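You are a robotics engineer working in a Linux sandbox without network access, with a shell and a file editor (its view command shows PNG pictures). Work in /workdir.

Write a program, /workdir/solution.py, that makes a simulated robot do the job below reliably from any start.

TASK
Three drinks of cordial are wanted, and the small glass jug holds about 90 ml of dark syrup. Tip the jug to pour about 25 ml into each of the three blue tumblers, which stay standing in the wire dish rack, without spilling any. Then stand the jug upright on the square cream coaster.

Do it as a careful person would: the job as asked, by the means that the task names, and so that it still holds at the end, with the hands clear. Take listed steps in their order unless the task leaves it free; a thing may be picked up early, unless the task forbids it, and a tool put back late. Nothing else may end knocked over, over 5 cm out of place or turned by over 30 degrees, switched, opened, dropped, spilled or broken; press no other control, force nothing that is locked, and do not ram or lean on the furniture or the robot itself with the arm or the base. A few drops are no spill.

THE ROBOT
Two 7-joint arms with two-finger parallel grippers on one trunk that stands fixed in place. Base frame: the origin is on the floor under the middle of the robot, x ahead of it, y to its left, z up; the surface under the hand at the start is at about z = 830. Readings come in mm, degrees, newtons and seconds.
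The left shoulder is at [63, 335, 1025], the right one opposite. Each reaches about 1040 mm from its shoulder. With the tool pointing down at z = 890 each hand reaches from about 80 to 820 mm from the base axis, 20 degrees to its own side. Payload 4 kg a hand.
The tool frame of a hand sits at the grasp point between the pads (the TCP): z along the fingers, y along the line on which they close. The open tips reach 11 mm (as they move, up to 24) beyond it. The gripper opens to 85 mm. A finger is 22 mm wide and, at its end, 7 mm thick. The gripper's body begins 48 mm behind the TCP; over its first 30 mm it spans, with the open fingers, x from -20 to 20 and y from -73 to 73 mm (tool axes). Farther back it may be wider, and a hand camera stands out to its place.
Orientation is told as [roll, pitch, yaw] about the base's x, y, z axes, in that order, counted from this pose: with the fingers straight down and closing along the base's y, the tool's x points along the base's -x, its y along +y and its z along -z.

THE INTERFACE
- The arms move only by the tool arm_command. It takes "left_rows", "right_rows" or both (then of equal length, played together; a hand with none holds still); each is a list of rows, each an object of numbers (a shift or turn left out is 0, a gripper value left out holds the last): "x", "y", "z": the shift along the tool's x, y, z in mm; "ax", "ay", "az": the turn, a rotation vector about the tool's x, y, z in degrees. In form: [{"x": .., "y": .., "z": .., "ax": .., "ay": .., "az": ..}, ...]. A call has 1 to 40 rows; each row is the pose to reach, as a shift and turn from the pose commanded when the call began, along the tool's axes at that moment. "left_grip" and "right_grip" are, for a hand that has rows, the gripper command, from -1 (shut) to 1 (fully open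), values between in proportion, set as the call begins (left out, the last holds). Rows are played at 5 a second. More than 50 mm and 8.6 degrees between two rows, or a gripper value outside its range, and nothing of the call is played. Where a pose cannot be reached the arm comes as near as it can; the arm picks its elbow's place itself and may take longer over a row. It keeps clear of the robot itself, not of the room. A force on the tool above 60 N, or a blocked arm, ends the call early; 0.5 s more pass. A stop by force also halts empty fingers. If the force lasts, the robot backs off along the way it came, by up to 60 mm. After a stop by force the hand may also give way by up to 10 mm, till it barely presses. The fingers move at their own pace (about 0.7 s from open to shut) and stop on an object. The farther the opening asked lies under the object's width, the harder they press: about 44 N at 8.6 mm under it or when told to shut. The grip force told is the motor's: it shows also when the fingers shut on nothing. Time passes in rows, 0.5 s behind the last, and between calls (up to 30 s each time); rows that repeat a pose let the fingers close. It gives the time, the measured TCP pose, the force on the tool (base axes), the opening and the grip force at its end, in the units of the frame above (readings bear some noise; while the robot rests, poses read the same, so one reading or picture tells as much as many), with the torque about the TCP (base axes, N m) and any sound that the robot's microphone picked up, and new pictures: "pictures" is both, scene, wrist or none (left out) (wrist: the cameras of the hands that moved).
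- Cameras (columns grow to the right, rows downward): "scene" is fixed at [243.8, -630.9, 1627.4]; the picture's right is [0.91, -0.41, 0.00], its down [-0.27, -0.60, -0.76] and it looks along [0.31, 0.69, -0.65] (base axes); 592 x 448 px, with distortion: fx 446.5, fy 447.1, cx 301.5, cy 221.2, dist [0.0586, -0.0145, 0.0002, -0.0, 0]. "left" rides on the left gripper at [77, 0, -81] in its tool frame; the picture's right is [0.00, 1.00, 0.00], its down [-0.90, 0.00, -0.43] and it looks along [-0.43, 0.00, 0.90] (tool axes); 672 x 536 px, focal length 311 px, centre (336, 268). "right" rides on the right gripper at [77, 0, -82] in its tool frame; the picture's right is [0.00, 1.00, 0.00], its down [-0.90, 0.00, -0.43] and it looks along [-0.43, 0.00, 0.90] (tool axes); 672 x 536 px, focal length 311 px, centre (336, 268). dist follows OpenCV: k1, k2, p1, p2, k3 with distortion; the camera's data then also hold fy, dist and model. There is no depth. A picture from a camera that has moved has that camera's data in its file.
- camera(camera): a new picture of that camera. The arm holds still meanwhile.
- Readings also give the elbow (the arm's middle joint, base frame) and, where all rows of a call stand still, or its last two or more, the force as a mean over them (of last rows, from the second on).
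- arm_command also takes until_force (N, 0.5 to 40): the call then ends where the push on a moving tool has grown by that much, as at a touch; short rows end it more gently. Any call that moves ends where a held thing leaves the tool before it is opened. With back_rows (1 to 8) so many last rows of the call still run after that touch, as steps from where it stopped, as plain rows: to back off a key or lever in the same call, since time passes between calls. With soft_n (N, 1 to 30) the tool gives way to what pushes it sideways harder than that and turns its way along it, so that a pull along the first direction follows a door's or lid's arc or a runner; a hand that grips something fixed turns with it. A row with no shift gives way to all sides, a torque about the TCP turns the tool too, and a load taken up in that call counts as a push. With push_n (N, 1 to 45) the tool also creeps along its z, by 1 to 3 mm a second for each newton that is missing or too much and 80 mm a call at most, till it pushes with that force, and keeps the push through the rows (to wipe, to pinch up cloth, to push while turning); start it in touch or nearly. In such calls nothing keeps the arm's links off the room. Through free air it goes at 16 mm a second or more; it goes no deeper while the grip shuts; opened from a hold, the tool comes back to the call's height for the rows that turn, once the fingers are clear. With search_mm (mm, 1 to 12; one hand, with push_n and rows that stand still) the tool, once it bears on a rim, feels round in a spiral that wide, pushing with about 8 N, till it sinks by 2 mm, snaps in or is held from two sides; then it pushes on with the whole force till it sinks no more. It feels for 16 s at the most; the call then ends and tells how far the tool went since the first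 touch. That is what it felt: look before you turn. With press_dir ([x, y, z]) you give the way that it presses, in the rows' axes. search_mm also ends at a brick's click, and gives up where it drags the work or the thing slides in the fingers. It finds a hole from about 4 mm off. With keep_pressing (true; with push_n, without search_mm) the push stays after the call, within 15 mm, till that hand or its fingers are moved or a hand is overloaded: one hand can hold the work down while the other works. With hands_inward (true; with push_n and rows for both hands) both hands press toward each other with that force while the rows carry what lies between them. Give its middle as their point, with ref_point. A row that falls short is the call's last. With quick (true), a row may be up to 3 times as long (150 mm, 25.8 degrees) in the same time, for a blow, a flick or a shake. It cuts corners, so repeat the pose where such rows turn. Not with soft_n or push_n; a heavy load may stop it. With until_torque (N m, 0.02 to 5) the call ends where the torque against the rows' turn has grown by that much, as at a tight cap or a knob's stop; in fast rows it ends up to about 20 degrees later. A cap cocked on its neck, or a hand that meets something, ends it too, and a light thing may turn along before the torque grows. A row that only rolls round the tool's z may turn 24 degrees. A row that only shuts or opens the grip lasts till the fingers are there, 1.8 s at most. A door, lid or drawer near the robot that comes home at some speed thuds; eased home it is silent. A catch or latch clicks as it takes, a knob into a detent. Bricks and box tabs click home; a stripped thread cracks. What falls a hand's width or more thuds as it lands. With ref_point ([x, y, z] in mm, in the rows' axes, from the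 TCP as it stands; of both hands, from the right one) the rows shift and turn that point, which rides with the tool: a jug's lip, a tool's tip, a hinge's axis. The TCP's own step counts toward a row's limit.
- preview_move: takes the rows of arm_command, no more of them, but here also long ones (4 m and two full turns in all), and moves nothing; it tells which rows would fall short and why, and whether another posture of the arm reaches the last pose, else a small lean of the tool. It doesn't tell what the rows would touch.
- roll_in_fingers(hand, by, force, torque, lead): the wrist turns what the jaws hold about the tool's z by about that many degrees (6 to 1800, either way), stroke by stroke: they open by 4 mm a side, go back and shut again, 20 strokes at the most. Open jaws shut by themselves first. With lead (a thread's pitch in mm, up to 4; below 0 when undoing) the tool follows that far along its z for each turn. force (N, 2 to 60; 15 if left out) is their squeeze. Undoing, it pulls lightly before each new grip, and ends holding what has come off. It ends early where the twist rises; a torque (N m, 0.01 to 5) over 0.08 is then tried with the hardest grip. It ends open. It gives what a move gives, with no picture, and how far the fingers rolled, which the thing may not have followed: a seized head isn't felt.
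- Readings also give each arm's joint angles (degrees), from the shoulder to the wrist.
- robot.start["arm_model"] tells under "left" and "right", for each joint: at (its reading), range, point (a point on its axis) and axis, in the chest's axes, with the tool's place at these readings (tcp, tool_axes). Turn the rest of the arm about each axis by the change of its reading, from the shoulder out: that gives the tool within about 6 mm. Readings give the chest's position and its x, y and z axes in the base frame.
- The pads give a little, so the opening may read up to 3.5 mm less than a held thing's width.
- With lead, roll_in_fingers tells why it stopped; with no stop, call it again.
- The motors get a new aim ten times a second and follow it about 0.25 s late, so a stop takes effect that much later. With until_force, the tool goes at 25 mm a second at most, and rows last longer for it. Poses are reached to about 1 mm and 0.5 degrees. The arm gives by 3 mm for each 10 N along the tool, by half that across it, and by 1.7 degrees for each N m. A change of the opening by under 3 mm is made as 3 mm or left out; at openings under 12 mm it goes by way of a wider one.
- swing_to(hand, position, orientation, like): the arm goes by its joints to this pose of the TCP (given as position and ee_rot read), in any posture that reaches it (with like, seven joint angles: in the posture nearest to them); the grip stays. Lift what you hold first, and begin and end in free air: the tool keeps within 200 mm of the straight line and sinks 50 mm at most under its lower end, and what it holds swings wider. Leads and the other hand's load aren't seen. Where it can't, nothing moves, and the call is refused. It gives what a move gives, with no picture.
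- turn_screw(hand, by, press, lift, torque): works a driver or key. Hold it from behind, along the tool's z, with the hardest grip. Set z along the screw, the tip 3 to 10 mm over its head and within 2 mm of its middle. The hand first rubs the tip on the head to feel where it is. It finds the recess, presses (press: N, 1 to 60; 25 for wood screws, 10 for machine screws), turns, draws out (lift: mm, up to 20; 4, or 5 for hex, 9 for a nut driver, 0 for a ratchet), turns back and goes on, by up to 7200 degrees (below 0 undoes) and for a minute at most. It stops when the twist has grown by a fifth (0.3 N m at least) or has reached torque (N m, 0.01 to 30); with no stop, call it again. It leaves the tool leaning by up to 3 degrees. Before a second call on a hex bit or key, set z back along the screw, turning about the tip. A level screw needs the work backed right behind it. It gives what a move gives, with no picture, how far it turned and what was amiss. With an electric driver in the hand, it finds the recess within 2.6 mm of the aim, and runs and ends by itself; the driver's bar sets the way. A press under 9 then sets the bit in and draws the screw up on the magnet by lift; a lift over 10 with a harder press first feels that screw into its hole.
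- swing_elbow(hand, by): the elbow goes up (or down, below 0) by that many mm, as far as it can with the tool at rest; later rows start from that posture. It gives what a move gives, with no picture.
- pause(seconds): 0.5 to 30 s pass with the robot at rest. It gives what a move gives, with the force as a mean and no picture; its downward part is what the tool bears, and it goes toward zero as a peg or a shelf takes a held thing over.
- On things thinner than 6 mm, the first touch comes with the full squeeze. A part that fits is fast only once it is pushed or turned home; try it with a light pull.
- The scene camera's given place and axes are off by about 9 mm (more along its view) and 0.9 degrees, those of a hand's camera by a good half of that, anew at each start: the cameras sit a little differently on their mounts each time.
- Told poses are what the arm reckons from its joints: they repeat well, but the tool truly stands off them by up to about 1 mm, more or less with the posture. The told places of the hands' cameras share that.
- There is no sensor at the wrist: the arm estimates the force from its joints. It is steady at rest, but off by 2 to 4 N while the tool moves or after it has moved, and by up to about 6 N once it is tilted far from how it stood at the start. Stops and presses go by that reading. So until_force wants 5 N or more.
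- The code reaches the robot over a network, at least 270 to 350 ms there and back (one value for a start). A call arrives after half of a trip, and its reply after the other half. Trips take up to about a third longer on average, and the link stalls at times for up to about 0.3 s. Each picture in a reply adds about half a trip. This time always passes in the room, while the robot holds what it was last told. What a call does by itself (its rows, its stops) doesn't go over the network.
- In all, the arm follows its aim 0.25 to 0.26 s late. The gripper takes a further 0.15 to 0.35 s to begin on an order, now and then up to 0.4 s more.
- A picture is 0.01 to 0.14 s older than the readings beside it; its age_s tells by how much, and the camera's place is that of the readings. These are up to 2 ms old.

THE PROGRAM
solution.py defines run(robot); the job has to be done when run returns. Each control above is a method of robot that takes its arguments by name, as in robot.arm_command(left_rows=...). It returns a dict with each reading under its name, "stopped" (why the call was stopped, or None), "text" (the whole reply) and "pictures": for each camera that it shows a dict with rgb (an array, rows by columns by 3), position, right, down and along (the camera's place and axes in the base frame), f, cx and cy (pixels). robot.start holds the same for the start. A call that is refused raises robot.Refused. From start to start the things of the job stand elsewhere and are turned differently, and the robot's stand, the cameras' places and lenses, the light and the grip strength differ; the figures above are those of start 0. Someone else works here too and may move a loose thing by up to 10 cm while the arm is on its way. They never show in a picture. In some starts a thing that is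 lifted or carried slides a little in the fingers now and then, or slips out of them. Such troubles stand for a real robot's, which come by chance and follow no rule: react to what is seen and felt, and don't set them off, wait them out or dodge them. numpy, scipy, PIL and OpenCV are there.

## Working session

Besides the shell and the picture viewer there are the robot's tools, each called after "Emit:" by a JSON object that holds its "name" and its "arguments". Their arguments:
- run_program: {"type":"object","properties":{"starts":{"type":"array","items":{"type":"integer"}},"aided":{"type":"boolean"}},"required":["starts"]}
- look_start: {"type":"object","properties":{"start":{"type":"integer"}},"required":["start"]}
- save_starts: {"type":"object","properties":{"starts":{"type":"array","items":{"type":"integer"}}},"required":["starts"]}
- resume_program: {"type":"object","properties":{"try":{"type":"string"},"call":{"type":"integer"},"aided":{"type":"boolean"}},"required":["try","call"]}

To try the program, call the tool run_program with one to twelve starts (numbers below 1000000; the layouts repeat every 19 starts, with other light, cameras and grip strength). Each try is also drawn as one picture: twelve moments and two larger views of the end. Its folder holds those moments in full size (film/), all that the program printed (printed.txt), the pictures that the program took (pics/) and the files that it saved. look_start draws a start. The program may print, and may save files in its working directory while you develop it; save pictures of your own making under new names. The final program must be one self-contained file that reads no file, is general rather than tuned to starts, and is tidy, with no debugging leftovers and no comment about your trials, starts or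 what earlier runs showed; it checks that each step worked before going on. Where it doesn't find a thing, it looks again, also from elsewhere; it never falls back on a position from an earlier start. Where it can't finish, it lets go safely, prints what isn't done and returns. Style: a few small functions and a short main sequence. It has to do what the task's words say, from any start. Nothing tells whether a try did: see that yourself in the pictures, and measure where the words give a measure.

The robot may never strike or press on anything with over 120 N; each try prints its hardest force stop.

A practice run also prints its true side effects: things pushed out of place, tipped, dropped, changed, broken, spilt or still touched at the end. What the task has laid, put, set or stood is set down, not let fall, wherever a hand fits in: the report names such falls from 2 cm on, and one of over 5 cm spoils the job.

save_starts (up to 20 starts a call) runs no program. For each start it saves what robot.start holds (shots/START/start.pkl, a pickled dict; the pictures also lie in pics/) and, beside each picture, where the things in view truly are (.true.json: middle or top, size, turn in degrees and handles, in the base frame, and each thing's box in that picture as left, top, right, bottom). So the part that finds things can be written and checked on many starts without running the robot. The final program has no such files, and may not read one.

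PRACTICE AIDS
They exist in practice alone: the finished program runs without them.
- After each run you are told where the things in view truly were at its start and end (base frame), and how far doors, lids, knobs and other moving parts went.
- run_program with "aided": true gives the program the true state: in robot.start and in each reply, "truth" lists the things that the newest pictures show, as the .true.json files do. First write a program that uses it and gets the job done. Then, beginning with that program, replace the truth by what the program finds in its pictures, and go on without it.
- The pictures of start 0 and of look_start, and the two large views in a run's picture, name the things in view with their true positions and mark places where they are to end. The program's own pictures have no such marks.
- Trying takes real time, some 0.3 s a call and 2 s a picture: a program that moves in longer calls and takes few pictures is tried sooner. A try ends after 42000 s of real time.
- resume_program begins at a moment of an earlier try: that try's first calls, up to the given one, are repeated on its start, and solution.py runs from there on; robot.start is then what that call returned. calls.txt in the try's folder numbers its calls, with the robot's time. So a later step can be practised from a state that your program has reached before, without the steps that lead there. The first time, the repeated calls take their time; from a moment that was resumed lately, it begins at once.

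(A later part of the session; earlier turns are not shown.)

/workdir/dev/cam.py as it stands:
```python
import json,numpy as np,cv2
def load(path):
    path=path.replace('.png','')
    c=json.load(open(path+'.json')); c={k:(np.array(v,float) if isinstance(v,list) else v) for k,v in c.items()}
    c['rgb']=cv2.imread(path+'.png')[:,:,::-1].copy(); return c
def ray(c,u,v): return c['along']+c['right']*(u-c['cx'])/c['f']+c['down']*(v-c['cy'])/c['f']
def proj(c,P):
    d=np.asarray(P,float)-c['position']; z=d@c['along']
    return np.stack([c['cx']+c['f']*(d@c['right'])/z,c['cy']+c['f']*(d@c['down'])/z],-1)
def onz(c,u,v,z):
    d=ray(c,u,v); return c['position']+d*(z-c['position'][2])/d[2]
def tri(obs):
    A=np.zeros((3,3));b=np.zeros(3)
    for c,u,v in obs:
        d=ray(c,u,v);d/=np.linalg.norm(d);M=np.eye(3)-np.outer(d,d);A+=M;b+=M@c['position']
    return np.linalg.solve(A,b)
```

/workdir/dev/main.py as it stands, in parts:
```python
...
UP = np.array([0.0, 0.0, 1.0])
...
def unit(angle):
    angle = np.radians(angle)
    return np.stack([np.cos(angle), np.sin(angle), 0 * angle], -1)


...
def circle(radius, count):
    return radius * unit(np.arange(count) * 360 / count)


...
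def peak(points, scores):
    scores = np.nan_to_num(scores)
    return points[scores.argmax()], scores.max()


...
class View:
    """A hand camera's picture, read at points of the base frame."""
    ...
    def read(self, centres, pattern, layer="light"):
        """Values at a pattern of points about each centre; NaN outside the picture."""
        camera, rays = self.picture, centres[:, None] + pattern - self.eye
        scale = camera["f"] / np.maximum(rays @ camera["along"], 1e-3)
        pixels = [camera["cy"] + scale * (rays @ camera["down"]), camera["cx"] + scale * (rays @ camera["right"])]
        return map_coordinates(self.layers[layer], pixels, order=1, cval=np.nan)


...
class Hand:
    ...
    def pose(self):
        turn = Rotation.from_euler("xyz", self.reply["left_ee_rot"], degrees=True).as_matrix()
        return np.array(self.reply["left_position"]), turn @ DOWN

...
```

Emit:
{"name": "resume_program", "arguments": {"try": "020_start32", "call": 27, "aided": true}}

```text
start 32: the program ran to its end; ended at 134 s after 35 calls; force stops 0; side effects: syrup jug is still touched; picture: runs/026_start32/film.png
truly, at the start (base frame, mm): syrup jug middle [300.0, -244.0, 870.0], turned -167.0 degrees; plastic tumbler middle [758.0, -30.0, 913.0], turned 0.0 degrees; plastic tumbler middle [758.0, -110.0, 913.0], turned 0.0 degrees; plastic tumbler middle [758.0, -190.0, 913.0], turned 0.0 degrees; pulp coaster middle [634.0, 192.0, 837.0], turned -122.0 degrees; induction hob right up button middle [355.0, 155.0, 838.0], slid to -0.0 (shut 0.0, open 2.0); induction hob power button middle [355.0, 65.0, 838.0], slid to -0.0 (shut 0.0, open 2.0); induction hob right down button middle [355.0, 195.0, 838.0], slid to -0.0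 (shut 0.0, open 2.0); induction hob right zone button middle [355.0, 245.0, 838.0], slid to -0.0 (shut 0.0, open 2.0); dish cloth middle [504.0, -152.0, 831.0], its own corners [[395.0, -13.0, 831.0], [391.0, -280.0, 831.0], [605.0, -287.0, 831.0], [609.0, -20.0, 832.0]], 100% lying open; skimmer middle [748.0, -220.0, 1369.0], turned -90.0 degrees; chopstick pot middle [668.0, -130.0, 903.0], turned 0.0 degrees
truly, at the end (base frame, mm): syrup jug middle [796.0, -115.0, 1053.0], turned -87.0 degrees; plastic tumbler middle [758.0, -30.0, 913.0], turned 0.0 degrees; plastic tumbler middle [758.0, -110.0, 913.0], turned 0.0 degrees; plastic tumbler middle [758.0, -190.0, 913.0], turned 0.0 degrees; pulp coaster middle [634.0, 192.0, 837.0], turned -122.0 degrees; chopstick pot middle [668.0, -130.0, 903.0], turned 0.0 degrees; dish rack middle [718.0, -150.0, 892.0], turned -90.0 degrees; steel cup middle [698.0, -270.0, 888.0], turned 0.0 degrees; skimmer middle [748.0, -220.0, 1369.0], turned -90.0 degrees; wooden spatula middle [752.0, -329.0, 1331.0], turned -90.0 degrees; kettle middle [905.0, -450.0, 1046.0], turned 0.0 degrees; dish cloth middle [504.0, -152.0, 831.0], its own corners [[395.0, -13.0, 831.0], [391.0, -280.0, 831.0], [605.0, -287.0, 831.0], [609.0, -20.0, 832.0]], 100% lying open; kettle base middle [874.0, -450.0, 943.0], turned 0.0 degrees; pot brush middle [760.0, -120.0, 1439.0], turned -90.0 degrees; sealed food box middle [832.0, -650.0, 1240.0], turned 0.0 degrees; sealed food box middle [832.0, -650.0, 1300.0], turned 0.0 degrees
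truly, parts that move: induction hob right up button slides from 0 (shut) to 2 (open) mm: -0 at the start, -0 to -0 on the way, -0 at the end; induction hob power button slides from 0 (shut) to 2 (open) mm: -0 at the start, -0 to -0 on the way, -0 at the end; induction hob right down button slides from 0 (shut) to 2 (open) mm: -0 at the start, -0 to -0 on the way, -0 at the end; induction hob right zone button slides from 0 (shut) to 2 (open) mm: -0 at the start, -0 to -0 on the way, -0 at the end; kitchen tap turns from 0 (shut) to 28 (open) degrees: -0 at the start, -0 to -0 on the way, -0 at the end; chopstick drawer slides from 0 (shut) to 351 (open) mm: 0 at the start, 0 to 0 on the way, 0 at the end; bowl drawer slides from 0 (shut) to 351 (open) mm: 0 at the start, 0 to 0 on the way, 0 at the end; kettle lid turns from 0 (shut) to 82 (open) degrees: -0 at the start, -0 to -0 on the way, -0 at the end
79.0 hand 66.2 jug 62 [-6.7  3.5  3.5] 53.1 [-0.7, 2.7, -2.4]
83.3 hand 60.3 jug 56 [-7.   3.9  4.2] 53.1 [-0.5, 2.7, -2.9]
88.1 hand 69.8 jug 66 [-7.6  3.3  3.1] 53.1 [0.6, 3.5, -3.0]
92.6 hand 77.2 jug 73 [-7.1  4.   3.8] 53.1 [-1.1, 2.5, -2.6]
96.1 hand 76.8 jug 73 [-7.2  3.8  3.3] 53.1 [-1.2, 2.2, -3.8]
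101.2 hand 65.1 jug 61 [-7.1  3.6  3.9] 53.1 [-1.1, 2.3, -2.2]
106.9 hand 80.0 jug 76 [-7.   4.   3.5] 53.1 [-1.0, 4.0, -3.8]
111.8 hand 89.8 jug 86 [-7.1  3.7  3.6] 53.1 [0.0, 2.2, -4.3]
115.3 hand 90.0 jug 86 [-7.4  3.4  4.1] 53.1 [-1.2, 3.9, -3.9]
118.8 hand 90.0 jug 86 [-6.9  3.3  4.2] 53.1 [-1.2, 3.3, -3.3]
124.0 hand 77.8 jug 74 [-6.4  3.8  3.7] 53.1 [-0.7, 3.1, -2.5]
133.6 hand 39.6 jug 36 [-7.1  3.7  3.7] 53.1 [-1.1, 2.5, -1.9]
```

```bash
cd /workdir/dev; ls /tmp/D.pkl; cat > held.py <<'E'
from lib import *; import rec, json
def collect():
    D={d[0]:d[1] for d in pickle.load(open('/tmp/D.pkl','rb'))}; S=[]
    for d,e in D.items():
        try: P=[r for r in (rec.record if d<'018' else record)('runs/'+d) if r['pic']]
        except Exception as x: print(d,x); continue
        for r in P:
            j=[t for t in r.get('truth') or [] if t['name']=='syrup jug']
            if not j or not 48<r['left_opening']<60: continue
            p,M=pose(r); j=j[0]; t=np.degrees(np.arccos(min(1,-M[2,2])))
            S.append(dict(run=d,file=r['file'],tag=r['tag'],e=e,p=p,M=M,tilt=t,sag=t-j['tilt'] if t>5 else j['tilt'],c=M.T@(j['centre']-p),op=r['left_opening']))
    return S
if __name__=='__main__':
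    S=collect(); pickle.dump(S,open('held.pkl','wb')); print(len(S))
    for d in sorted({s['run'] for s in S}): print(d,'f %.0f'%load([s for s in S if s['run']==d][0]['file'])['f'],' '.join('%.0f:%.0f'%(s['tilt'],s['sag']) for s in S if s['run']==d))
E
python held.py
```

```text
/tmp/D.pkl
120
016_start14 f 311 0:0 0:0 0:0 30:-0 44:-0 55:0 55:0 66:-0 66:-0 79:-0 0:1 0:0 0:0
016_start5 f 311 0:0 0:0 0:0 30:0 44:1 55:0 55:0 66:0 66:0 79:-0 0:0 0:0 0:0
017_start0 f 311 0:0 0:0 0:0 44:-0 55:0 55:0 66:0 66:0 79:-0 0:0 0:0
017_start15 f 311 0:0 0:0 0:1 43:0 55:0 55:0 66:0 66:-0 79:0 0:1 0:1
017_start2 f 311 1:0 0:1 0:1 44:-0 55:0 55:1 66:0 66:1 79:0 0:2 0:2
017_start3 f 311 0:0 0:1 0:0 44:-0 55:0 55:0 66:0 66:0 79:-0 0:0 0:0
017_start6 f 311 0:0 0:1 0:2 44:1 55:0 55:0 66:1 66:0 79:0 0:2 0:3
019_start21 f 311 38:-0 41:-0 53:0 65:1 0:1 0:0
019_start23 f 311 38:0 42:-0 54:-1 65:0 0:1 0:1
019_start27 f 311 38:1 42:1 54:1 65:1 0:4 0:4
020_start22 f 311 38:-0 42:-0 54:0 65:-0 0:0 0:0
020_start32 f 311 38:0 42:-0 54:0 65:4 0:4 0:4
020_start8 f 311 38:0 41:-0 53:0 65:1 0:4 0:4
021_start0 f 311 40:-0
021_start2 f 311 45:1
021_start8 f 311 41:1
```

```bash
cd /workdir/dev; cat > t20.py <<'E'
from lib import *
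S=pickle.load(open('held.pkl','rb'))
def tview(s):
    v=View(load(s['file']),s['M'],s['e']); return v
def outline(H,R,hs):
    r=np.interp(hs,H,R); sl=(np.interp(hs+2,H,R)-np.interp(hs-2,H,R))/(np.minimum(hs+2,80)-np.maximum(hs-2,0))
    c=(r-sl*(hs-122))/77; k=c<1; psi=np.degrees(np.arccos(c[k])); out=[]
    for sg in (1,-1): out.append(r[k,None]*unit(sg*psi)+np.outer(41-hs[k],UP))
    return np.vstack(out)
if __name__=='__main__':
  H=[0,5,15,25,35,45,55,70,80]; R=[21,23,26,27.6,28,27.3,25.6,23.4,22.3]
  pts=np.vstack([outline(H,R,np.arange(0,80,3.)),circle(22.3,36)-39*UP,circle(19.3,36)-39*UP,circle(21,36)[np.r_[-4:5]]+41*UP])
  ims=[]
  for d,k in (('016_start5',0),('016_start5',4),('017_start0',0),('017_start0',10),('020_start22',1),('020_start22',5),('017_start3',0),('019_start21',2)):
    s=[s for s in S if s['run']==d][k]; v=tview(s); uv=proj(dict(v.picture,position=v.eye),s['p']+pts@s['M'].T)
    im=cv2.resize((255*(v.picture['rgb'][236:,216:456,::-1]/255.)**.7).astype(np.uint8),None,fx=1.6,fy=1.6,interpolation=cv2.INTER_CUBIC)
    for u in uv: cv2.circle(im,tuple(np.round((u-[216,236]+.5)*1.6-.5).astype(int)),1,(0,255,0),-1)
    ims.append(im)
  cv2.imwrite('/tmp/m.png',np.vstack([np.hstack(ims[:4]),np.hstack(ims[4:])]))
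E
python t20.py
```

```text
(no output)
```

View /tmp/m.png

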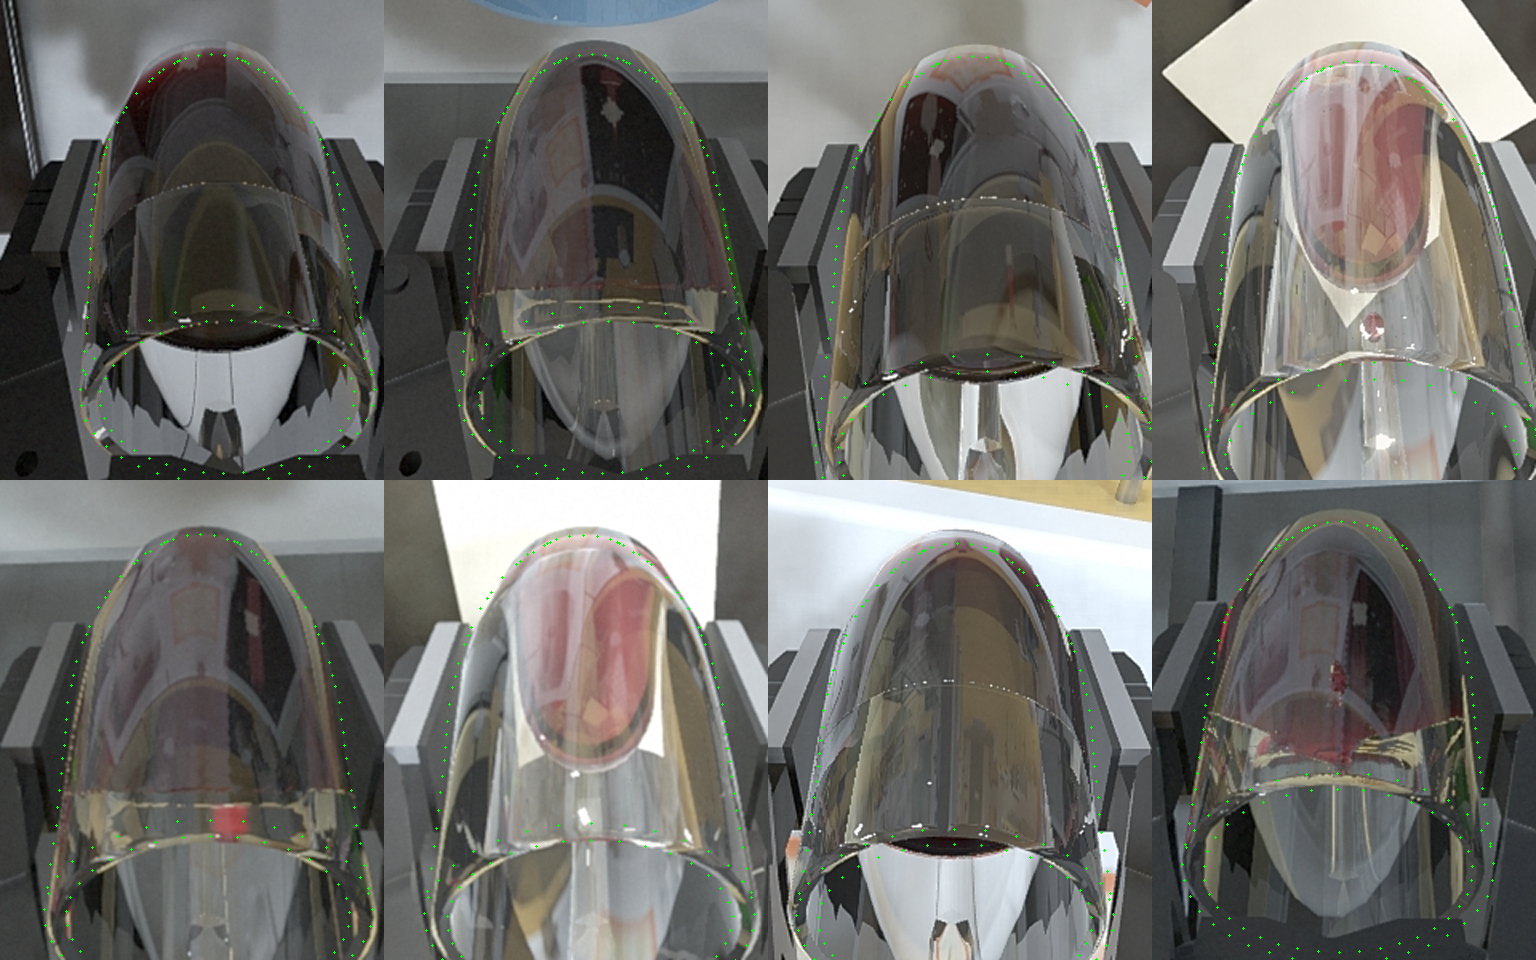

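```bash
cd /workdir/dev; cat > t21.py <<'E'
from lib import *; from multiprocessing import Pool
S=pickle.load(open('held.pkl','rb'))
def tview(s):
    c=load(s['file']); M=s['M']
    c=dict(c,position=M.T@(np.array(c['position'])-s['p']),**{k:M.T@np.array(c[k]) for k in ('along','down','right')})
    return View(c,np.eye(3),s['e'])
def model(H,R,ri,ro):
    hs=np.arange(4,80,4.); r=np.interp(hs,H,R); sl=(np.interp(hs+3,H,R)-np.interp(hs-3,H,R))/6
    psi=np.degrees(np.arccos((r-sl*(hs-122))/77))
    a=np.r_[-psi[::-1],np.arange(-40,41,8),psi,np.arange(-96,97,8),np.r_[-110:-60:10,70:111:10]]
    rad=np.r_[r[::-1],[R[0]]*11,r,[ri]*25,[ro]*10]; h=np.r_[hs[::-1],[0]*11,hs,[80]*35]
    return a,rad,h
def pts(m,dr,sag):
    a,rad,h=m; return Rotation.from_euler('y',sag,degrees=True).apply((rad+dr)[:,None]*unit(a)+np.outer(41-h,UP))
def edge(v,m,C,sag,b,dr=0): return np.nan_to_num(np.minimum(abs(v.read(C,pts(m,dr+b,sag))-v.read(C,pts(m,dr-b,sag))),.25))
def cube(c,half,step): return c+np.stack(np.meshgrid(*[np.arange(-h,h+1e-6,step) for h in half]),-1).reshape(-1,3)
def fit3(a):
    s,m=a; v=tview(s); c=np.array([0,0,1.])
    for half,step,b in (((6,3,5),.6,.5),((.6,.6,.6),.2,.3)):
        C=cube(c,half,step); c,sc=peak(C,edge(v,m,C,s['sag'],b).mean(1))
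    return c,sc,np.array([edge(v,m,c[None],s['sag'],.25,dr)[0] for dr in np.arange(-5,5.01,.1)])
if __name__=='__main__':
  H,R,ri,ro=eval(sys.argv[1]); m=model(H,R,ri,ro); T=[s for s in S if s['tilt']>5]
  with Pool(2) as pool: F=pool.map(fit3,[(s,m) for s in T])
  E=np.mean([f[2] for f in F],0); print(np.mean([f[1] for f in F]), np.mean([f[0] for f in F],0), np.std([f[0] for f in F],0))
  im=cv2.resize(cv2.applyColorMap((E/.25*255).astype(np.uint8),cv2.COLORMAP_JET),None,fx=12,fy=4,interpolation=cv2.INTER_NEAREST); im[202,::4]=255
  cv2.imwrite('/tmp/m.png',im)
  off=(E[35:66].argmax(0)-15)/10
  print(' '.join('%d/%.0f:%.1f(%d)'%(h,a,r+o,100*e) for h,a,r,o,e in zip(m[2],m[0],m[1],off,E[35:66].max(0))))
E
python t21.py "[0,5,15,25,35,45,55,70,80],[24.5,25.3,26.8,27.6,28,27.3,25.6,23.4,22.3],19.3,22.3"
```

```text
0.1805302 [-1.1 -0.   2. ] [1.8 0.9 1.9]
76/-77:22.7(19) 72/-77:23.3(18) 68/-78:24.1(20) 64/-78:24.3(20) 60/-78:24.9(19) 56/-79:25.3(19) 52/-79:26.1(20) 48/-79:26.5(20) 44/-75:27.1(19) 40/-73:27.6(19) 36/-71:27.9(20) 32/-66:28.5(19) 28/-66:27.7(18) 24/-64:27.8(18) 20/-63:27.2(19) 16/-61:26.6(16) 12/-56:26.2(15) 8/-56:25.4(15) 4/-55:24.6(14) 0/-40:24.5(16) 0/-32:24.5(15) 0/-24:24.5(15) 0/-16:24.6(14) 0/-8:24.6(16) 0/0:24.6(14) 0/8:24.5(15) 0/16:24.6(15) 0/24:24.5(17) 0/32:24.4(15) 0/40:24.4(12) 4/55:25.1(15) 8/56:25.6(16) 12/56:26.2(18) 16/61:26.6(18) 20/63:27.1(20) 24/64:27.7(18) 28/66:28.5(14) 32/66:28.5(13) 36/71:27.9(16) 40/73:27.3(16) 44/75:27.0(16) 48/79:26.2(16) 52/79:25.7(17) 56/79:25.4(17) 60/78:24.9(18) 64/78:24.3(20) 68/78:24.1(19) 72/77:23.4(19) 76/77:22.7(18) 80/-96:19.4(14) 80/-88:19.3(16) 80/-80:18.7(17) 80/-72:19.3(18) 80/-64:19.3(18) 80/-56:19.0(17) 80/-48:19.3(19) 80/-40:19.4(19) 80/-32:19.2(14) 80/-24:19.2(14) 80/-16:19.2(13) 80/-8:19.2(13) 80/0:19.3(14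) 80/8:19.3(15) 80/16:19.3(15) 80/24:19.3(16) 80/32:19.3(18) 80/40:19.3(19) 80/48:19.4(19) 80/56:19.3(20) 80/64:18.6(17) 80/72:19.3(18) 80/80:19.3(17) 80/88:19.3(18) 80/96:19.8(15) 80/-110:22.1(10) 80/-100:22.3(18) 80/-90:22.3(20) 80/-80:22.2(19) 80/-70:22.3(19) 80/70:22.3(18) 80/80:23.4(17) 80/90:23.3(17) 80/100:23.1(16) 80/110:22.2(10)
```

View /tmp/m.png

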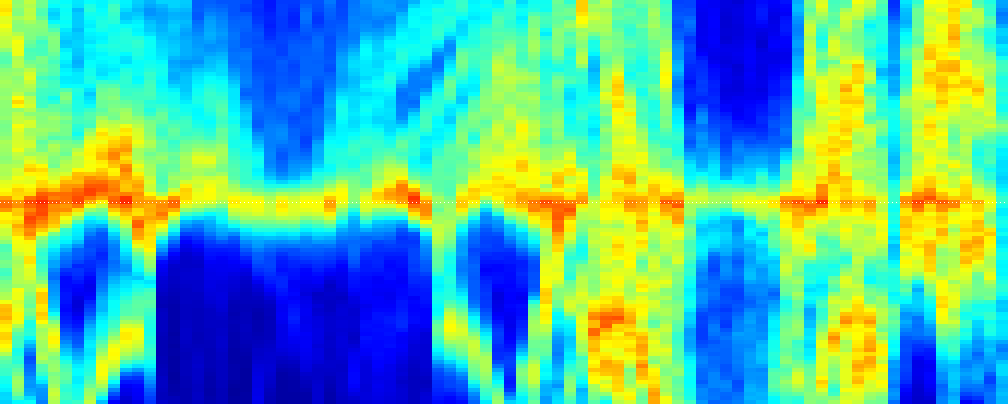

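```bash
cd /workdir/dev; cat > t22.py <<'E'
from t21 import *
H,R=[0,5,15,25,35,45,55,70,80],[24.5,25.2,26.6,27.7,28,27.0,25.5,23.6,22.3]
def model2(p):
    hs=np.arange(4,80,4.); r=np.interp(hs,H,R); sl=(np.interp(hs+3,H,R)-np.interp(hs-3,H,R))/6
    psi=np.degrees(np.arccos((r-sl*(hs-122))/77)); la=np.arange(-p['la'],p['la']+1,p['ls']); sa=np.arange(70,101,10) if p['ro'] else np.zeros(0); ba=np.arange(-40,41,p['bs'])
    a=np.r_[-psi,psi,ba,-sa,sa,la]; rad=np.r_[r,r,[R[0]]*len(ba),[22.3]*2*len(sa),[19.3]*len(la)]; h=np.r_[hs,hs,0*ba,[80]*(2*len(sa)+len(la))]
    return (a,rad,h),np.r_[np.ones(len(a)-len(la)),-np.ones(len(la))]
def score(v,m,sg,C,sag,b,p):
    i,o,oo=(v.read(C,pts(m,k*sg,sag)) for k in (-b,b,b+p['q']))
    return np.nan_to_num(np.minimum(abs(i-o),p['cap'])-p['w']*np.minimum(abs(o-oo),p['cap'])).mean(1)
def fit4(a):
    s,p=a; m,sg=model2(p); v=tview(s); best=np.array([0,0,2.,3])
    for half,step,b in (((6,2.4,5.6,6),.8,.5),((.9,.6,.9,1.5),.3,.35)):
        C=cube(best[:3],half[:3],step); G=best[3]+np.arange(-half[3],half[3]+.01,step*1.25)
        sc=np.array([score(v,m,sg,C,g,b,p) for g in G]); i,k=np.unravel_index(sc.argmax(),sc.shape); best=np.r_[C[k],G[i]]
    return np.r_[best,sc.max()]
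if __name__=='__main__':
  T=[s for s in S if s['tilt']>5 and not (s['run']<'018' and s['tag'].startswith('zz'))]
  with Pool(2) as pool:
   for p in eval(sys.argv[1]):
    F=np.array(pool.map(fit4,[(s,dict(dict(la=56,ls=8,bs=8,ro=1,cap=.25,w=.7,q=1.),**p)) for s in T])); err=F[:,3]-[s['sag'] for s in T]
    print(p,'median %.1f sd %.2f'%(np.median(err),err.std()),'score %.3f min %.3f'%(F[:,4].mean(),F[:,4].min()))
    print(' | '.join(' '.join('%.1f'%e for e,s in zip(err,T) if s['run']==d) for d in sorted({s['run'] for s in T})))
E
time python t22.py "[{},dict(cap=.12),dict(w=0),dict(ro=0,cap=.12,w=1)]"
```

```text
{} median 0.2 sd 2.81 score 0.119 min 0.077
0.8 0.4 -4.7 0.3 -0.4 -0.1 0.3 | 0.3 -0.1 -2.1 -3.5 0.4 -0.6 1.2 | -0.5 -1.0 -1.1 -0.6 -0.7 -0.7 | 0.3 0.9 0.4 0.1 1.1 1.0 | 0.0 4.7 2.6 5.6 4.2 2.3 | -0.2 -0.6 -2.2 -3.4 -1.9 -3.2 | -4.0 -3.4 6.7 5.6 9.0 4.7 | 1.3 1.1 1.3 0.5 | -0.5 2.1 0.2 -0.5 | -0.9 -5.0 3.2 1.7 | -0.3 -0.1 -0.3 0.2 | 0.5 10.4 6.1 3.5 | 0.3 0.9 -0.4 -1.0 | -0.3 | -1.5 | 0.9
{'cap': 0.12} median -0.1 sd 2.58 score 0.062 min 0.047
-1.8 -3.0 -4.3 0.6 0.2 0.2 0.9 | 0.6 0.2 -2.2 -3.1 0.4 -0.2 -0.4 | -0.5 -1.0 -0.8 -4.5 -0.7 -0.7 | -1.8 -2.1 0.8 0.8 1.1 1.9 | -0.6 5.0 2.6 0.2 -2.4 4.9 | 1.8 -0.6 -1.0 -3.5 1.4 2.3 | -4.7 8.1 4.8 6.0 8.0 -0.1 | -2.7 0.7 -3.4 0.1 | -3.1 -1.0 0.2 -0.1 | -0.9 -1.3 3.2 1.3 | -4.0 0.3 -0.6 0.2 | 0.5 -1.5 1.9 0.6 | 1.0 1.3 -0.4 -1.0 | -0.2 | 2.0 | -3.8
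{'w': 0} median -0.5 sd 1.87 score 0.200 min 0.174
-0.9 0.5 0.8 0.9 -0.4 0.8 -1.6 | -1.4 -1.1 -2.5 0.0 -0.0 -0.2 1.2 | -0.5 -1.4 -1.1 -1.0 -0.7 0.7 | 0.1 -0.5 -0.8 0.1 1.7 1.1 | 0.3 1.2 1.4 -2.0 -5.5 2.4 | -0.2 0.6 -0.8 -3.8 -0.7 -0.1 | -1.0 -1.0 -1.4 -0.9 9.0 -3.5 | 2.0 0.5 0.2 -0.9 | -0.7 -0.5 0.4 -1.1 | -0.3 -2.6 -2.2 2.2 | -0.3 0.4 -1.3 -0.2 | 0.3 -1.1 -4.2 -2.6 | 0.6 0.7 -3.7 -2.1 | -1.8 | -1.9 | -0.6
{'ro': 0, 'cap': 0.12, 'w': 1} median -1.0 sd 2.92 score 0.049 min 0.029
-1.8 -2.6 -3.6 0.3 -0.2 -1.9 -1.0 | -3.2 0.5 -2.1 -3.5 0.4 -0.2 -0.4 | -2.1 -1.0 -2.7 -3.0 -0.5 -1.0 | -2.9 -2.1 0.8 -0.1 1.1 -2.8 | -3.8 4.2 2.9 -2.5 -3.0 -2.0 | -2.9 -0.0 -2.8 -2.0 -3.4 0.5 | -4.0 -0.5 5.2 7.6 9.0 -0.1 | -2.3 -2.3 -1.7 0.7 | -3.1 -2.5 0.4 -3.5 | 9.6 -1.3 3.2 2.5 | -4.0 0.3 -0.3 0.2 | 1.3 6.0 -3.9 0.2 | -3.5 1.3 0.7 -1.0 | -0.2 | 2.2 | 1.2
real	0m24.556s
user	0m47.994s
sys	0m0.507s
```

```bash
cd /workdir/dev; cat > t23.py <<'E'
from t21 import *
def arcfit(v,centre,radius,angles,sg,p):
    C=cube(centre,(9,5,0),.2); u=unit(angles); b=p['b']
    i,o,oo=(v.read(C,(radius+sg*k)*u) for k in (-b,b,b+p['q']))
    sc=np.nan_to_num(np.minimum(abs(i-o),p['cap'])-p['w']*np.minimum(abs(o-oo),p['cap'])).mean(1); c,s=peak(C,sc)
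    return c[0],c[1],s,sc[abs(C[:,0]-c[0])>1.5].max()
def two(a):
    s,p=a; v=tview(s)
    return arcfit(v,41*UP,24.5,np.linspace(-50,50,31),1,p)+arcfit(v,-39*UP,19.3,np.linspace(-45,45,31),1,dict(p,b=p['b']*.6,w=p['wl']))
if __name__=='__main__':
  with Pool(2) as pool:
   for p in eval(sys.argv[1]):
    F=np.array(pool.map(two,[(s,dict(dict(b=.45,cap=.15,w=1,wl=.5,q=1.5),**p)) for s in S])); print(p)
    for d in sorted({s['run'] for s in S})[:13]:
        K=[k for k,s in enumerate(S) if s['run']==d]; m=np.median(F[K],0)
        print('%-12s'%d,' '.join('%4.1f/%4.1f'%(F[k,0]-m[0],F[k,4]-m[4])+('*' if S[k]['sag']>1.6 else ' ') for k in K))
        if len(sys.argv)>2: print(' '*12,' '.join('%2.0f-%d/%2.0f-%d '%tuple(100*F[k,[2,3,6,7]]) for k in K))
E
time python t23.py "[{}]" 1
```

```text
{}
016_start14   0.4/ 0.2   0.6/ 0.2   0.4/-0.2   0.0/ 1.4  -0.2/ 0.4   0.2/ 0.0   0.0/ 0.0   0.0/-1.4   0.4/-0.8   0.0/-0.8  -0.2/ 1.0  -2.6/ 0.4  -0.2/-0.2 
              9-6/10-7  14-2/10-6   9-3/10-6   9-3/ 9-7  13-2/ 9-5  13-3/ 9-5  13-3/10-5  13-3/ 8-5  13-5/ 8-4  13-2/ 7-5   6-4/ 8-7   4-3/ 9-4  15-3/ 8-5 
016_start5   -2.2/ 1.0   0.0/ 1.2   0.6/-0.4  -0.2/ 1.0   0.0/ 0.4   0.0/ 0.2   0.2/ 0.6   0.0/-1.4   0.0/-1.6   0.0/-0.8  -0.6/-1.2   0.0/-1.4  -0.2/ 0.0 
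             10-6/ 9-7  14-2/ 8-8   5-4/ 9-7   8-3/10-7  12-3/ 9-7  13-3/10-7  11-3/ 9-7  12-3/ 7-4  13-2/ 8-4  13-3/ 6-5   7-3/ 8-7   7-4/ 9-7  15-3/ 9-7 
017_start0   -0.6/ 1.2  -1.0/-1.8   1.0/ 0.0  -0.6/ 0.8   0.0/ 0.0   0.0/ 0.4  -0.2/-0.8  -0.4/-1.2   0.2/-0.6   1.8/ 0.4   1.8/ 0.4 
             10-6/ 9-7  13-3/ 9-6   8-4/ 9-6  12-2/10-7  11-2/ 9-6  12-2/ 8-5  13-3/ 8-4  12-2/ 9-4  12-3/ 8-4  11-5/ 7-4  14-4/ 8-6 
017_start15  -1.0/-0.8  -0.8/-0.8  -0.6/-0.6   0.0/ 1.8   0.0/ 0.0   0.0/ 4.8  -0.4/-0.8   0.2/ 0.2   0.0/ 0.0   0.6/ 0.6  -0.2/-0.4 
             10-6/ 9-7  14-2/ 8-7  10-2/ 9-7  12-2/ 8-7  10-3/ 7-7   9-2/ 8-7  13-4/ 9-6  12-4/ 8-5  12-4/ 8-5  11-3/ 9-8  13-4/ 9-8 
017_start2   -2.8/-0.6  -1.6/-1.0  -1.8/-1.2  -2.2/ 1.4  -1.8/ 1.8   0.6/ 1.0   0.6/-0.4   0.4/ 0.0   0.0/-0.8   1.2/ 0.2*  1.2/ 0.8*
              7-3/ 9-8  10-3/ 9-6   6-2/ 9-7  12-2/ 8-7  10-2/ 8-7  10-2/ 8-7  11-3/ 8-7  11-4/ 8-4  12-4/ 6-4   8-4/ 9-6  13-2/ 8-6 
017_start3    0.0/-0.2   0.4/ 0.0   0.0/-0.4  -0.2/ 0.0   0.2/ 1.0  -0.2/ 0.2   0.0/-0.2  -0.2/-0.6  -0.4/-0.8   0.6/ 0.0   0.8/ 1.8 
             11-5/ 9-6  14-3/10-6   9-2/10-6  13-2/ 9-6  11-2/ 9-5  12-2/10-4  13-2/ 9-6  12-2/ 6-5  13-2/ 7-5   7-4/ 7-6  14-3/ 9-5 
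017_start6   -3.0/-3.0  -2.2/-2.4  -2.6/-3.2* -2.4/-1.2  -0.2/ 0.0   0.0/ 3.6   0.0/ 0.0   0.2/ 0.0   1.0/ 1.0   0.6/ 0.2*  0.6/ 2.2*
              9-3/ 9-7  14-3/ 9-7   9-4/10-6  13-3/ 9-8  12-3/ 8-6  12-2/ 8-7  12-2/ 9-5  10-2/ 9-5  11-5/ 8-5   9-3/ 8-6  13-4/ 8-7 
019_start21   0.7/ 1.5  -0.7/ 0.7   0.1/-0.3  -0.1/ 0.3   0.3/-0.7  -0.5/-1.5 
             13-2/ 9-6  13-2/10-7  13-3/ 9-8  12-2/ 8-4  11-5/ 9-7  14-4/ 8-8 
019_start23  -1.5/-2.5  -0.9/-0.1   0.1/ 0.1  -0.1/-1.7   1.9/ 0.3   0.9/ 0.5 
             13-2/ 8-7  10-2/ 8-8  10-3/ 9-5   9-3/ 7-6  10-2/ 9-6   7-2/ 8-5 
019_start27  -0.1/-0.2   0.1/ 1.2  -0.1/-0.4   0.5/-0.4   0.7/ 0.6* -0.3/ 0.2*
             13-2/ 8-6  13-2/ 9-7  11-2/ 8-6  11-2/ 8-3   9-2/ 7-4  14-3/ 9-4 
020_start22  -0.7/-0.7  -0.5/ 0.7   0.1/ 0.1   0.3/-0.1   0.9/-0.3  -0.1/ 0.7 
             11-3/ 8-7  11-3/ 9-6  10-2/ 8-3  11-2/ 8-4  10-5/ 8-6  14-3/ 8-5 
020_start32  -4.9/ 4.0  -3.3/ 0.0  -2.7/-0.2   3.3/-0.8*  3.3/ 0.0*  2.7/ 0.2*
             11-2/ 9-8  12-2/ 9-7  12-3/ 9-8  13-3/ 7-4  12-5/ 8-7  13-5/ 8-7 
020_start8   -0.1/ 1.6  -0.3/ 1.0  -0.1/ 0.0   0.1/ 0.0   1.5/-1.6*  1.1/ 0.0*
             11-2/ 9-6  12-3/ 8-7  12-2/ 9-5  11-2/ 7-4  12-3/ 5-4  15-3/ 5-3 
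real	0m3.699s
user	0m6.713s
sys	0m0.315s
```

```bash
cd /workdir/dev; cat > t24.py <<'E'
from t21 import *
rows=[]
for d in ('016_start5','017_start15','017_start2','017_start6','019_start21','019_start23','020_start22','020_start32','020_start8'):
    T=[s for s in S if s['run']==d and s['tilt']>5]; T=[s for s in S if s['run']==d][:1]*(d<'018')+T; ims=[]
    for s in T[:7]:
        v=tview(s); a=np.linspace(-100,100,200); r=np.arange(30,8,-.22)
        uv=proj(dict(v.picture,position=v.eye),r[:,None,None]*unit(-a)[None]-38*UP).astype(np.float32)
        ims.append((255*(cv2.remap(v.picture['rgb'][:,:,::-1].copy(),uv[...,0],uv[...,1],cv2.INTER_CUBIC)/255.)**.7).astype(np.uint8))
    while len(ims)<7: ims.append(0*ims[0])
    rows.append(np.hstack(ims))
cv2.imwrite('/tmp/m.png',np.vstack(rows))
E
python t24.py
```

```text
(no output)
```

View /tmp/m.png

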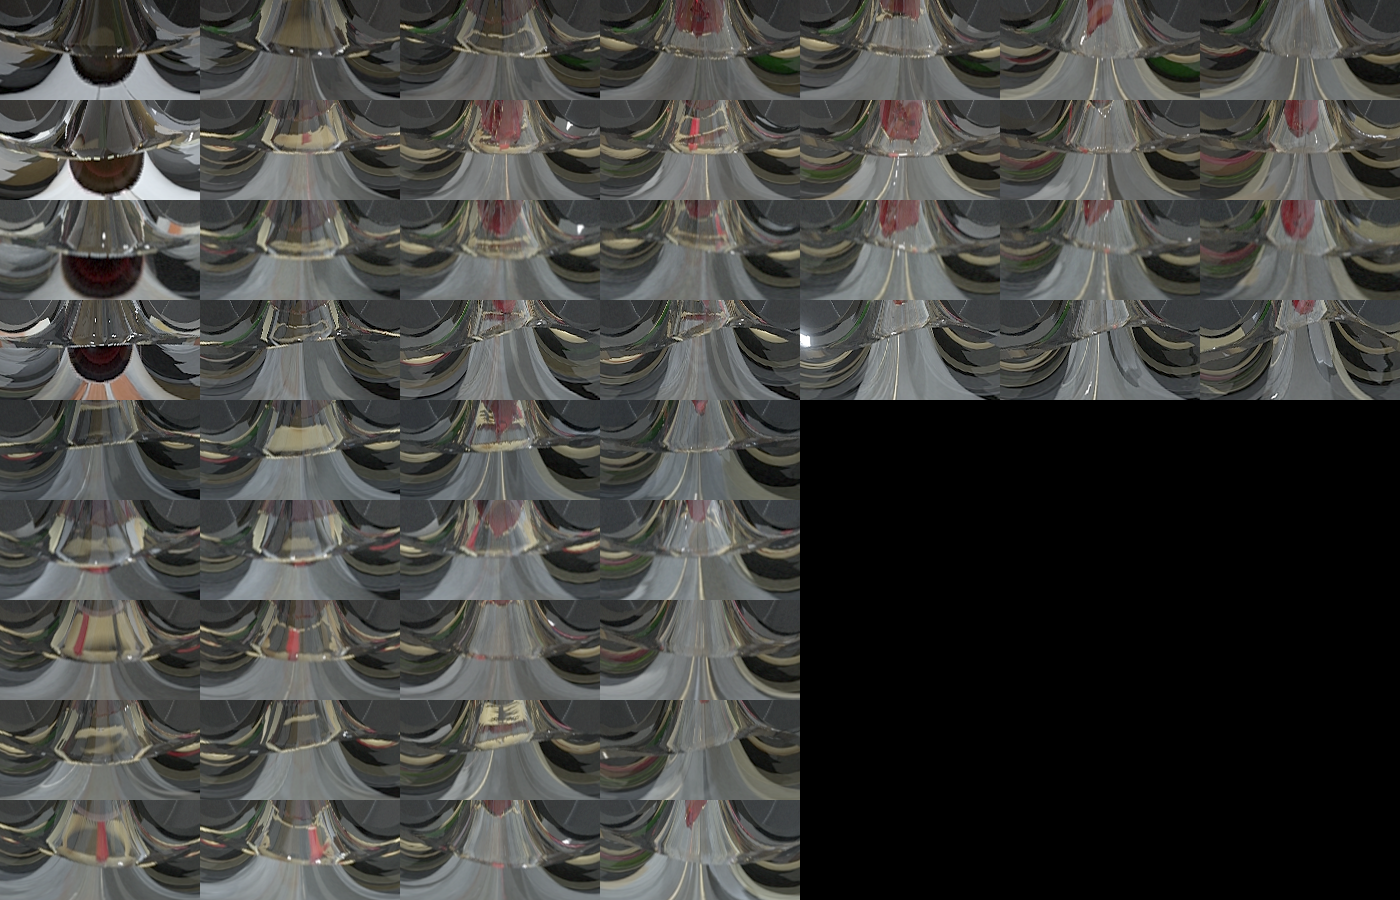

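```bash
cd /workdir/dev; cat > t23.py <<'E'
from t21 import *
def arcfit(v,centre,radius,angles,sg,p):
    C=cube(centre,(9,4,0),.2); u=unit(angles); b=p['b']
    L=[v.read(C,(radius+sg*k)*u) for k in b*np.array(p['k'])]
    st=np.minimum(abs(np.diff(L,axis=0)),p['cap'])
    sc=np.nan_to_num(st[0]-p['w']*st[1:].max(0)).mean(1); c,s=peak(C,sc)
    return c[0],c[1],s,sc[abs(C[:,0]-c[0])>1.5].max()
def two(a):
    s,p=a; v=tview(s)
    return arcfit(v,41*UP,24.5,np.linspace(-50,50,31),1,p)+arcfit(v,-39*UP,19.3,np.linspace(-p['a'],p['a'],31),-1,dict(p,b=p['b']*p['r']))
if __name__=='__main__':
  S=[s for s in S if s['tilt']>5]
  with Pool(2) as pool:
   for p in eval(sys.argv[1]):
    F=np.array(pool.map(two,[(s,dict(dict(b=.45,cap=.15,w=1,k=[-1,1,4,7],a=40,r=.6),**p)) for s in S])); print(p); dev=[]
    for d in sorted({s['run'] for s in S})[:13]:
        K=[k for k,s in enumerate(S) if s['run']==d]; m=np.median(F[K],0)
        if d[4:] not in ('start2','start6','start32','start23'): dev+=list(F[K]-m)
        if len(sys.argv)>2: print('%-12s'%d,' '.join('%4.1f/%4.1f'%(F[k,0]-m[0],F[k,4]-m[4])+('*' if S[k]['sag']>1.6 else ' ') for k in K),' '.join('%d-%d'%tuple(100*F[k,[6,7]]) for k in K))
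    print('sd %.2f %.2f max %.1f'%(*np.std(dev,0)[[0,4]],abs(np.array(dev))[:,4].max()),'margin %.3f %.3f'%((F[:,2]-F[:,3]).min(),(F[:,6]-F[:,7]).min()))
E
python t23.py "[{}]" 1; python t23.py "[dict(a=25),dict(a=55),dict(cap=.1),dict(cap=.25),dict(r=1),dict(k=[-1,1,4]),dict(k=[-1,1,4,7,10,13]),dict(k=[-2,1,3,6],cap=.1)]"
```

```text
{}
016_start14   0.0/ 0.2  -0.2/ 0.0   0.2/-0.2  -0.2/-0.2  -0.2/-0.6   0.4/ 0.0   0.0/ 0.0  7-0 6-1 5-0 6-0 5-1 3-0 4-1
016_start5   -0.2/ 0.0   0.0/ 0.2   0.0/-0.4   0.2/ 0.0   0.0/ 0.2  -0.2/ 0.0  -0.2/ 0.6  8-0 6-3 5-2 5-3 4-0 4-0 4-0
017_start0   -0.5/-0.6   0.1/-0.2   0.1/ 0.2  -0.1/ 0.2  -0.3/-0.4   0.1/ 0.4  5-2 6-1 7-0 5-0 6-0 4-0
017_start15   0.1/ 0.0  -0.1/ 0.2  -0.1/ 0.0  -0.3/-0.8   0.3/ 0.0   0.1/ 0.2  6-1 6-0 7-1 6-0 6-0 5-0
017_start2   -2.4/-1.9  -2.0/-1.9   0.4/ 0.7   0.4/ 0.3   0.2/ 0.1  -0.2/-0.1  7-0 5-0 3-1 5-1 5-1 2-1
017_start3    0.0/-0.1   0.4/ 0.3   0.0/-0.3   0.2/ 0.3   0.0/ 0.1  -0.2/-0.1  8-2 5-1 6-0 6-1 3-0 4-0
017_start6   -2.4/-2.3  -0.4/-0.1   0.0/-0.3   0.0/ 0.1   0.2/ 0.1   1.0/ 1.7  6-0 4-0 5-0 4-0 4-0 4-0
019_start21   0.7/ 1.2  -0.7/-1.2   0.1/ 0.0  -0.1/ 0.0  7-0 7-4 7-1 5-0
019_start23  -1.0/-1.7  -0.4/-0.3   0.6/ 0.7   0.4/ 0.3  4-2 4-3 3-0 4-1
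019_start27   0.0/-0.3   0.0/ 0.3  -0.2/-0.3   0.2/ 1.1  7-3 6-3 5-2 2-0
020_start22  -0.6/-0.7  -0.2/-0.1   0.2/ 0.1   0.4/ 0.9  6-2 6-1 5-0 4-0
020_start32  -1.9/-3.7  -0.3/-0.1   0.3/ 0.3   6.3/ 0.1* 4-3 7-4 7-0 5-0
020_start8    0.0/-0.4  -0.2/ 0.4   0.0/-0.4   0.2/ 0.6  5-1 6-4 5-1 3-0
sd 0.25 0.44 max 1.2 margin 0.045 0.011
{'a': 25}
sd 0.25 0.40 max 1.2 margin 0.045 0.006
{'a': 55}
sd 0.25 0.43 max 1.2 margin 0.045 0.009
{'cap': 0.1}
sd 0.24 0.43 max 1.2 margin 0.025 0.008
{'cap': 0.25}
sd 0.24 0.44 max 1.3 margin 0.053 0.007
{'r': 1}
sd 0.25 0.44 max 1.4 margin 0.045 0.000
{'k': [-1, 1, 4]}
sd 0.25 0.44 max 1.2 margin 0.045 0.003
{'k': [-1, 1, 4, 7, 10, 13]}
sd 0.23 0.45 max 1.2 margin 0.024 0.011
{'k': [-2, 1, 3, 6], 'cap': 0.1}
sd 0.28 0.45 max 1.2 margin 0.017 0.006
```

```bash
cd /workdir/dev; cat > t25.py <<'E'
from t23 import *
if __name__=='__main__':
  S=[s for s in S if s['tilt']>5]
  for f in sorted(glob.glob('runs/026_start32/pics/*_left.png'))[-12:]:
    c=load(f); s0=[s for s in S if s['run']=='020_start32'][0]; c0=load(s0['file'])
    A=lambda c: np.array([c['right'],c['down'],c['along']]).T
    M=A(c)@A(c0).T@s0['M']; S.append(dict(s0,run='026',file=f,M=M,p=np.array(c['position'])-M@s0['M'].T@(np.array(c0['position'])-s0['p']),sag=4))
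  with Pool(2) as pool:
    F=np.array(pool.map(two,[(s,dict(b=.45,cap=.15,w=1,k=[-1,1,4,7],a=40,r=.6)) for s in S]))
    ph=.74*F[:,0]-.54*F[:,4]
    for d in sorted({s['run'] for s in S}):
        K=[k for k,s in enumerate(S) if s['run']==d]
        print('%-12s'%d,'tip %4.1f lip %4.1f dy %4.1f %4.1f |'%tuple(F[K[0],[0,4,1,5]]),' '.join('%4.1f(%.1f)'%(ph[k],S[k]['sag']) for k in K))
E
python t25.py
```

```text
016_start14  tip  0.8 lip  1.4 dy  0.0  0.6 | -0.2(-0.2) -0.2(-0.4)  0.2(0.2) -0.1(0.1)  0.1(-0.2)  0.2(-0.5) -0.1(-0.4)
016_start5   tip  0.8 lip -0.6 dy  0.6  1.2 |  0.9(0.1)  1.0(0.5)  1.3(0.1)  1.2(0.1)  1.0(0.0)  0.9(0.2)  0.6(-0.2)
017_start0   tip  0.2 lip  1.6 dy  0.0  1.0 | -0.7(-0.5) -0.5(0.4) -0.7(0.1) -0.9(0.0) -0.7(0.1) -0.8(-0.1)
017_start15  tip  1.0 lip -0.0 dy -0.4 -0.2 |  0.7(0.3)  0.5(0.1)  0.6(0.2)  0.9(0.3)  0.9(-0.1)  0.6(0.0)
017_start2   tip  0.4 lip -1.4 dy -0.8  0.4 |  1.1(-0.3)  1.3(0.0)  1.7(0.8)  1.9(0.4)  1.9(1.0)  1.7(0.1)
017_start3   tip  0.8 lip  1.0 dy -0.4 -1.2 |  0.1(-0.2)  0.1(0.0)  0.2(0.2) -0.0(0.0) -0.1(0.3) -0.1(-0.3)
017_start6   tip  1.2 lip  2.4 dy  0.8 -1.8 | -0.4(0.6) -0.1(0.0)  0.3(0.3)  0.1(0.9)  0.2(0.0) -0.1(0.0)
019_start21  tip  1.0 lip  1.8 dy -0.2 -1.4 | -0.2(-0.3)  0.0(-0.1) -0.0(0.3) -0.2(0.5)
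019_start23  tip -2.0 lip -3.0 dy  0.2 -0.6 |  0.1(0.1) -0.2(-0.5)  0.0(-0.8)  0.1(0.1)
019_start27  tip -0.4 lip -2.4 dy  2.2 -3.4 |  1.0(0.9)  0.7(0.5)  0.9(0.8)  0.4(0.9)
020_start22  tip -1.0 lip -1.8 dy  0.2  0.2 |  0.2(-0.1)  0.2(-0.3)  0.4(0.3)  0.1(-0.2)
020_start32  tip -0.8 lip -2.4 dy  0.4 -0.6 |  0.7(0.1) -0.1(-0.3)  0.2(0.1)  4.7(4.0)
020_start8   tip -1.2 lip -2.4 dy  0.8  2.2 |  0.4(0.4) -0.2(-0.3)  0.4(0.3)  0.0(0.6)
021_start0   tip  0.2 lip  2.0 dy  1.0  0.6 | -0.9(-0.1)
021_start2   tip  0.4 lip -1.4 dy -0.4  2.0 |  1.1(0.5)
021_start8   tip -0.2 lip  0.2 dy  1.2  0.0 | -0.3(1.0)
026          tip  7.4 lip  0.8 dy  0.8 -2.8 |  5.0(4.0)  4.9(4.0)  4.9(4.0)  5.2(4.0)  5.1(4.0)  4.9(4.0)  5.6(4.0)  6.4(4.0)  5.7(4.0)  5.7(4.0)  5.0(4.0)  4.6(4.0)
```

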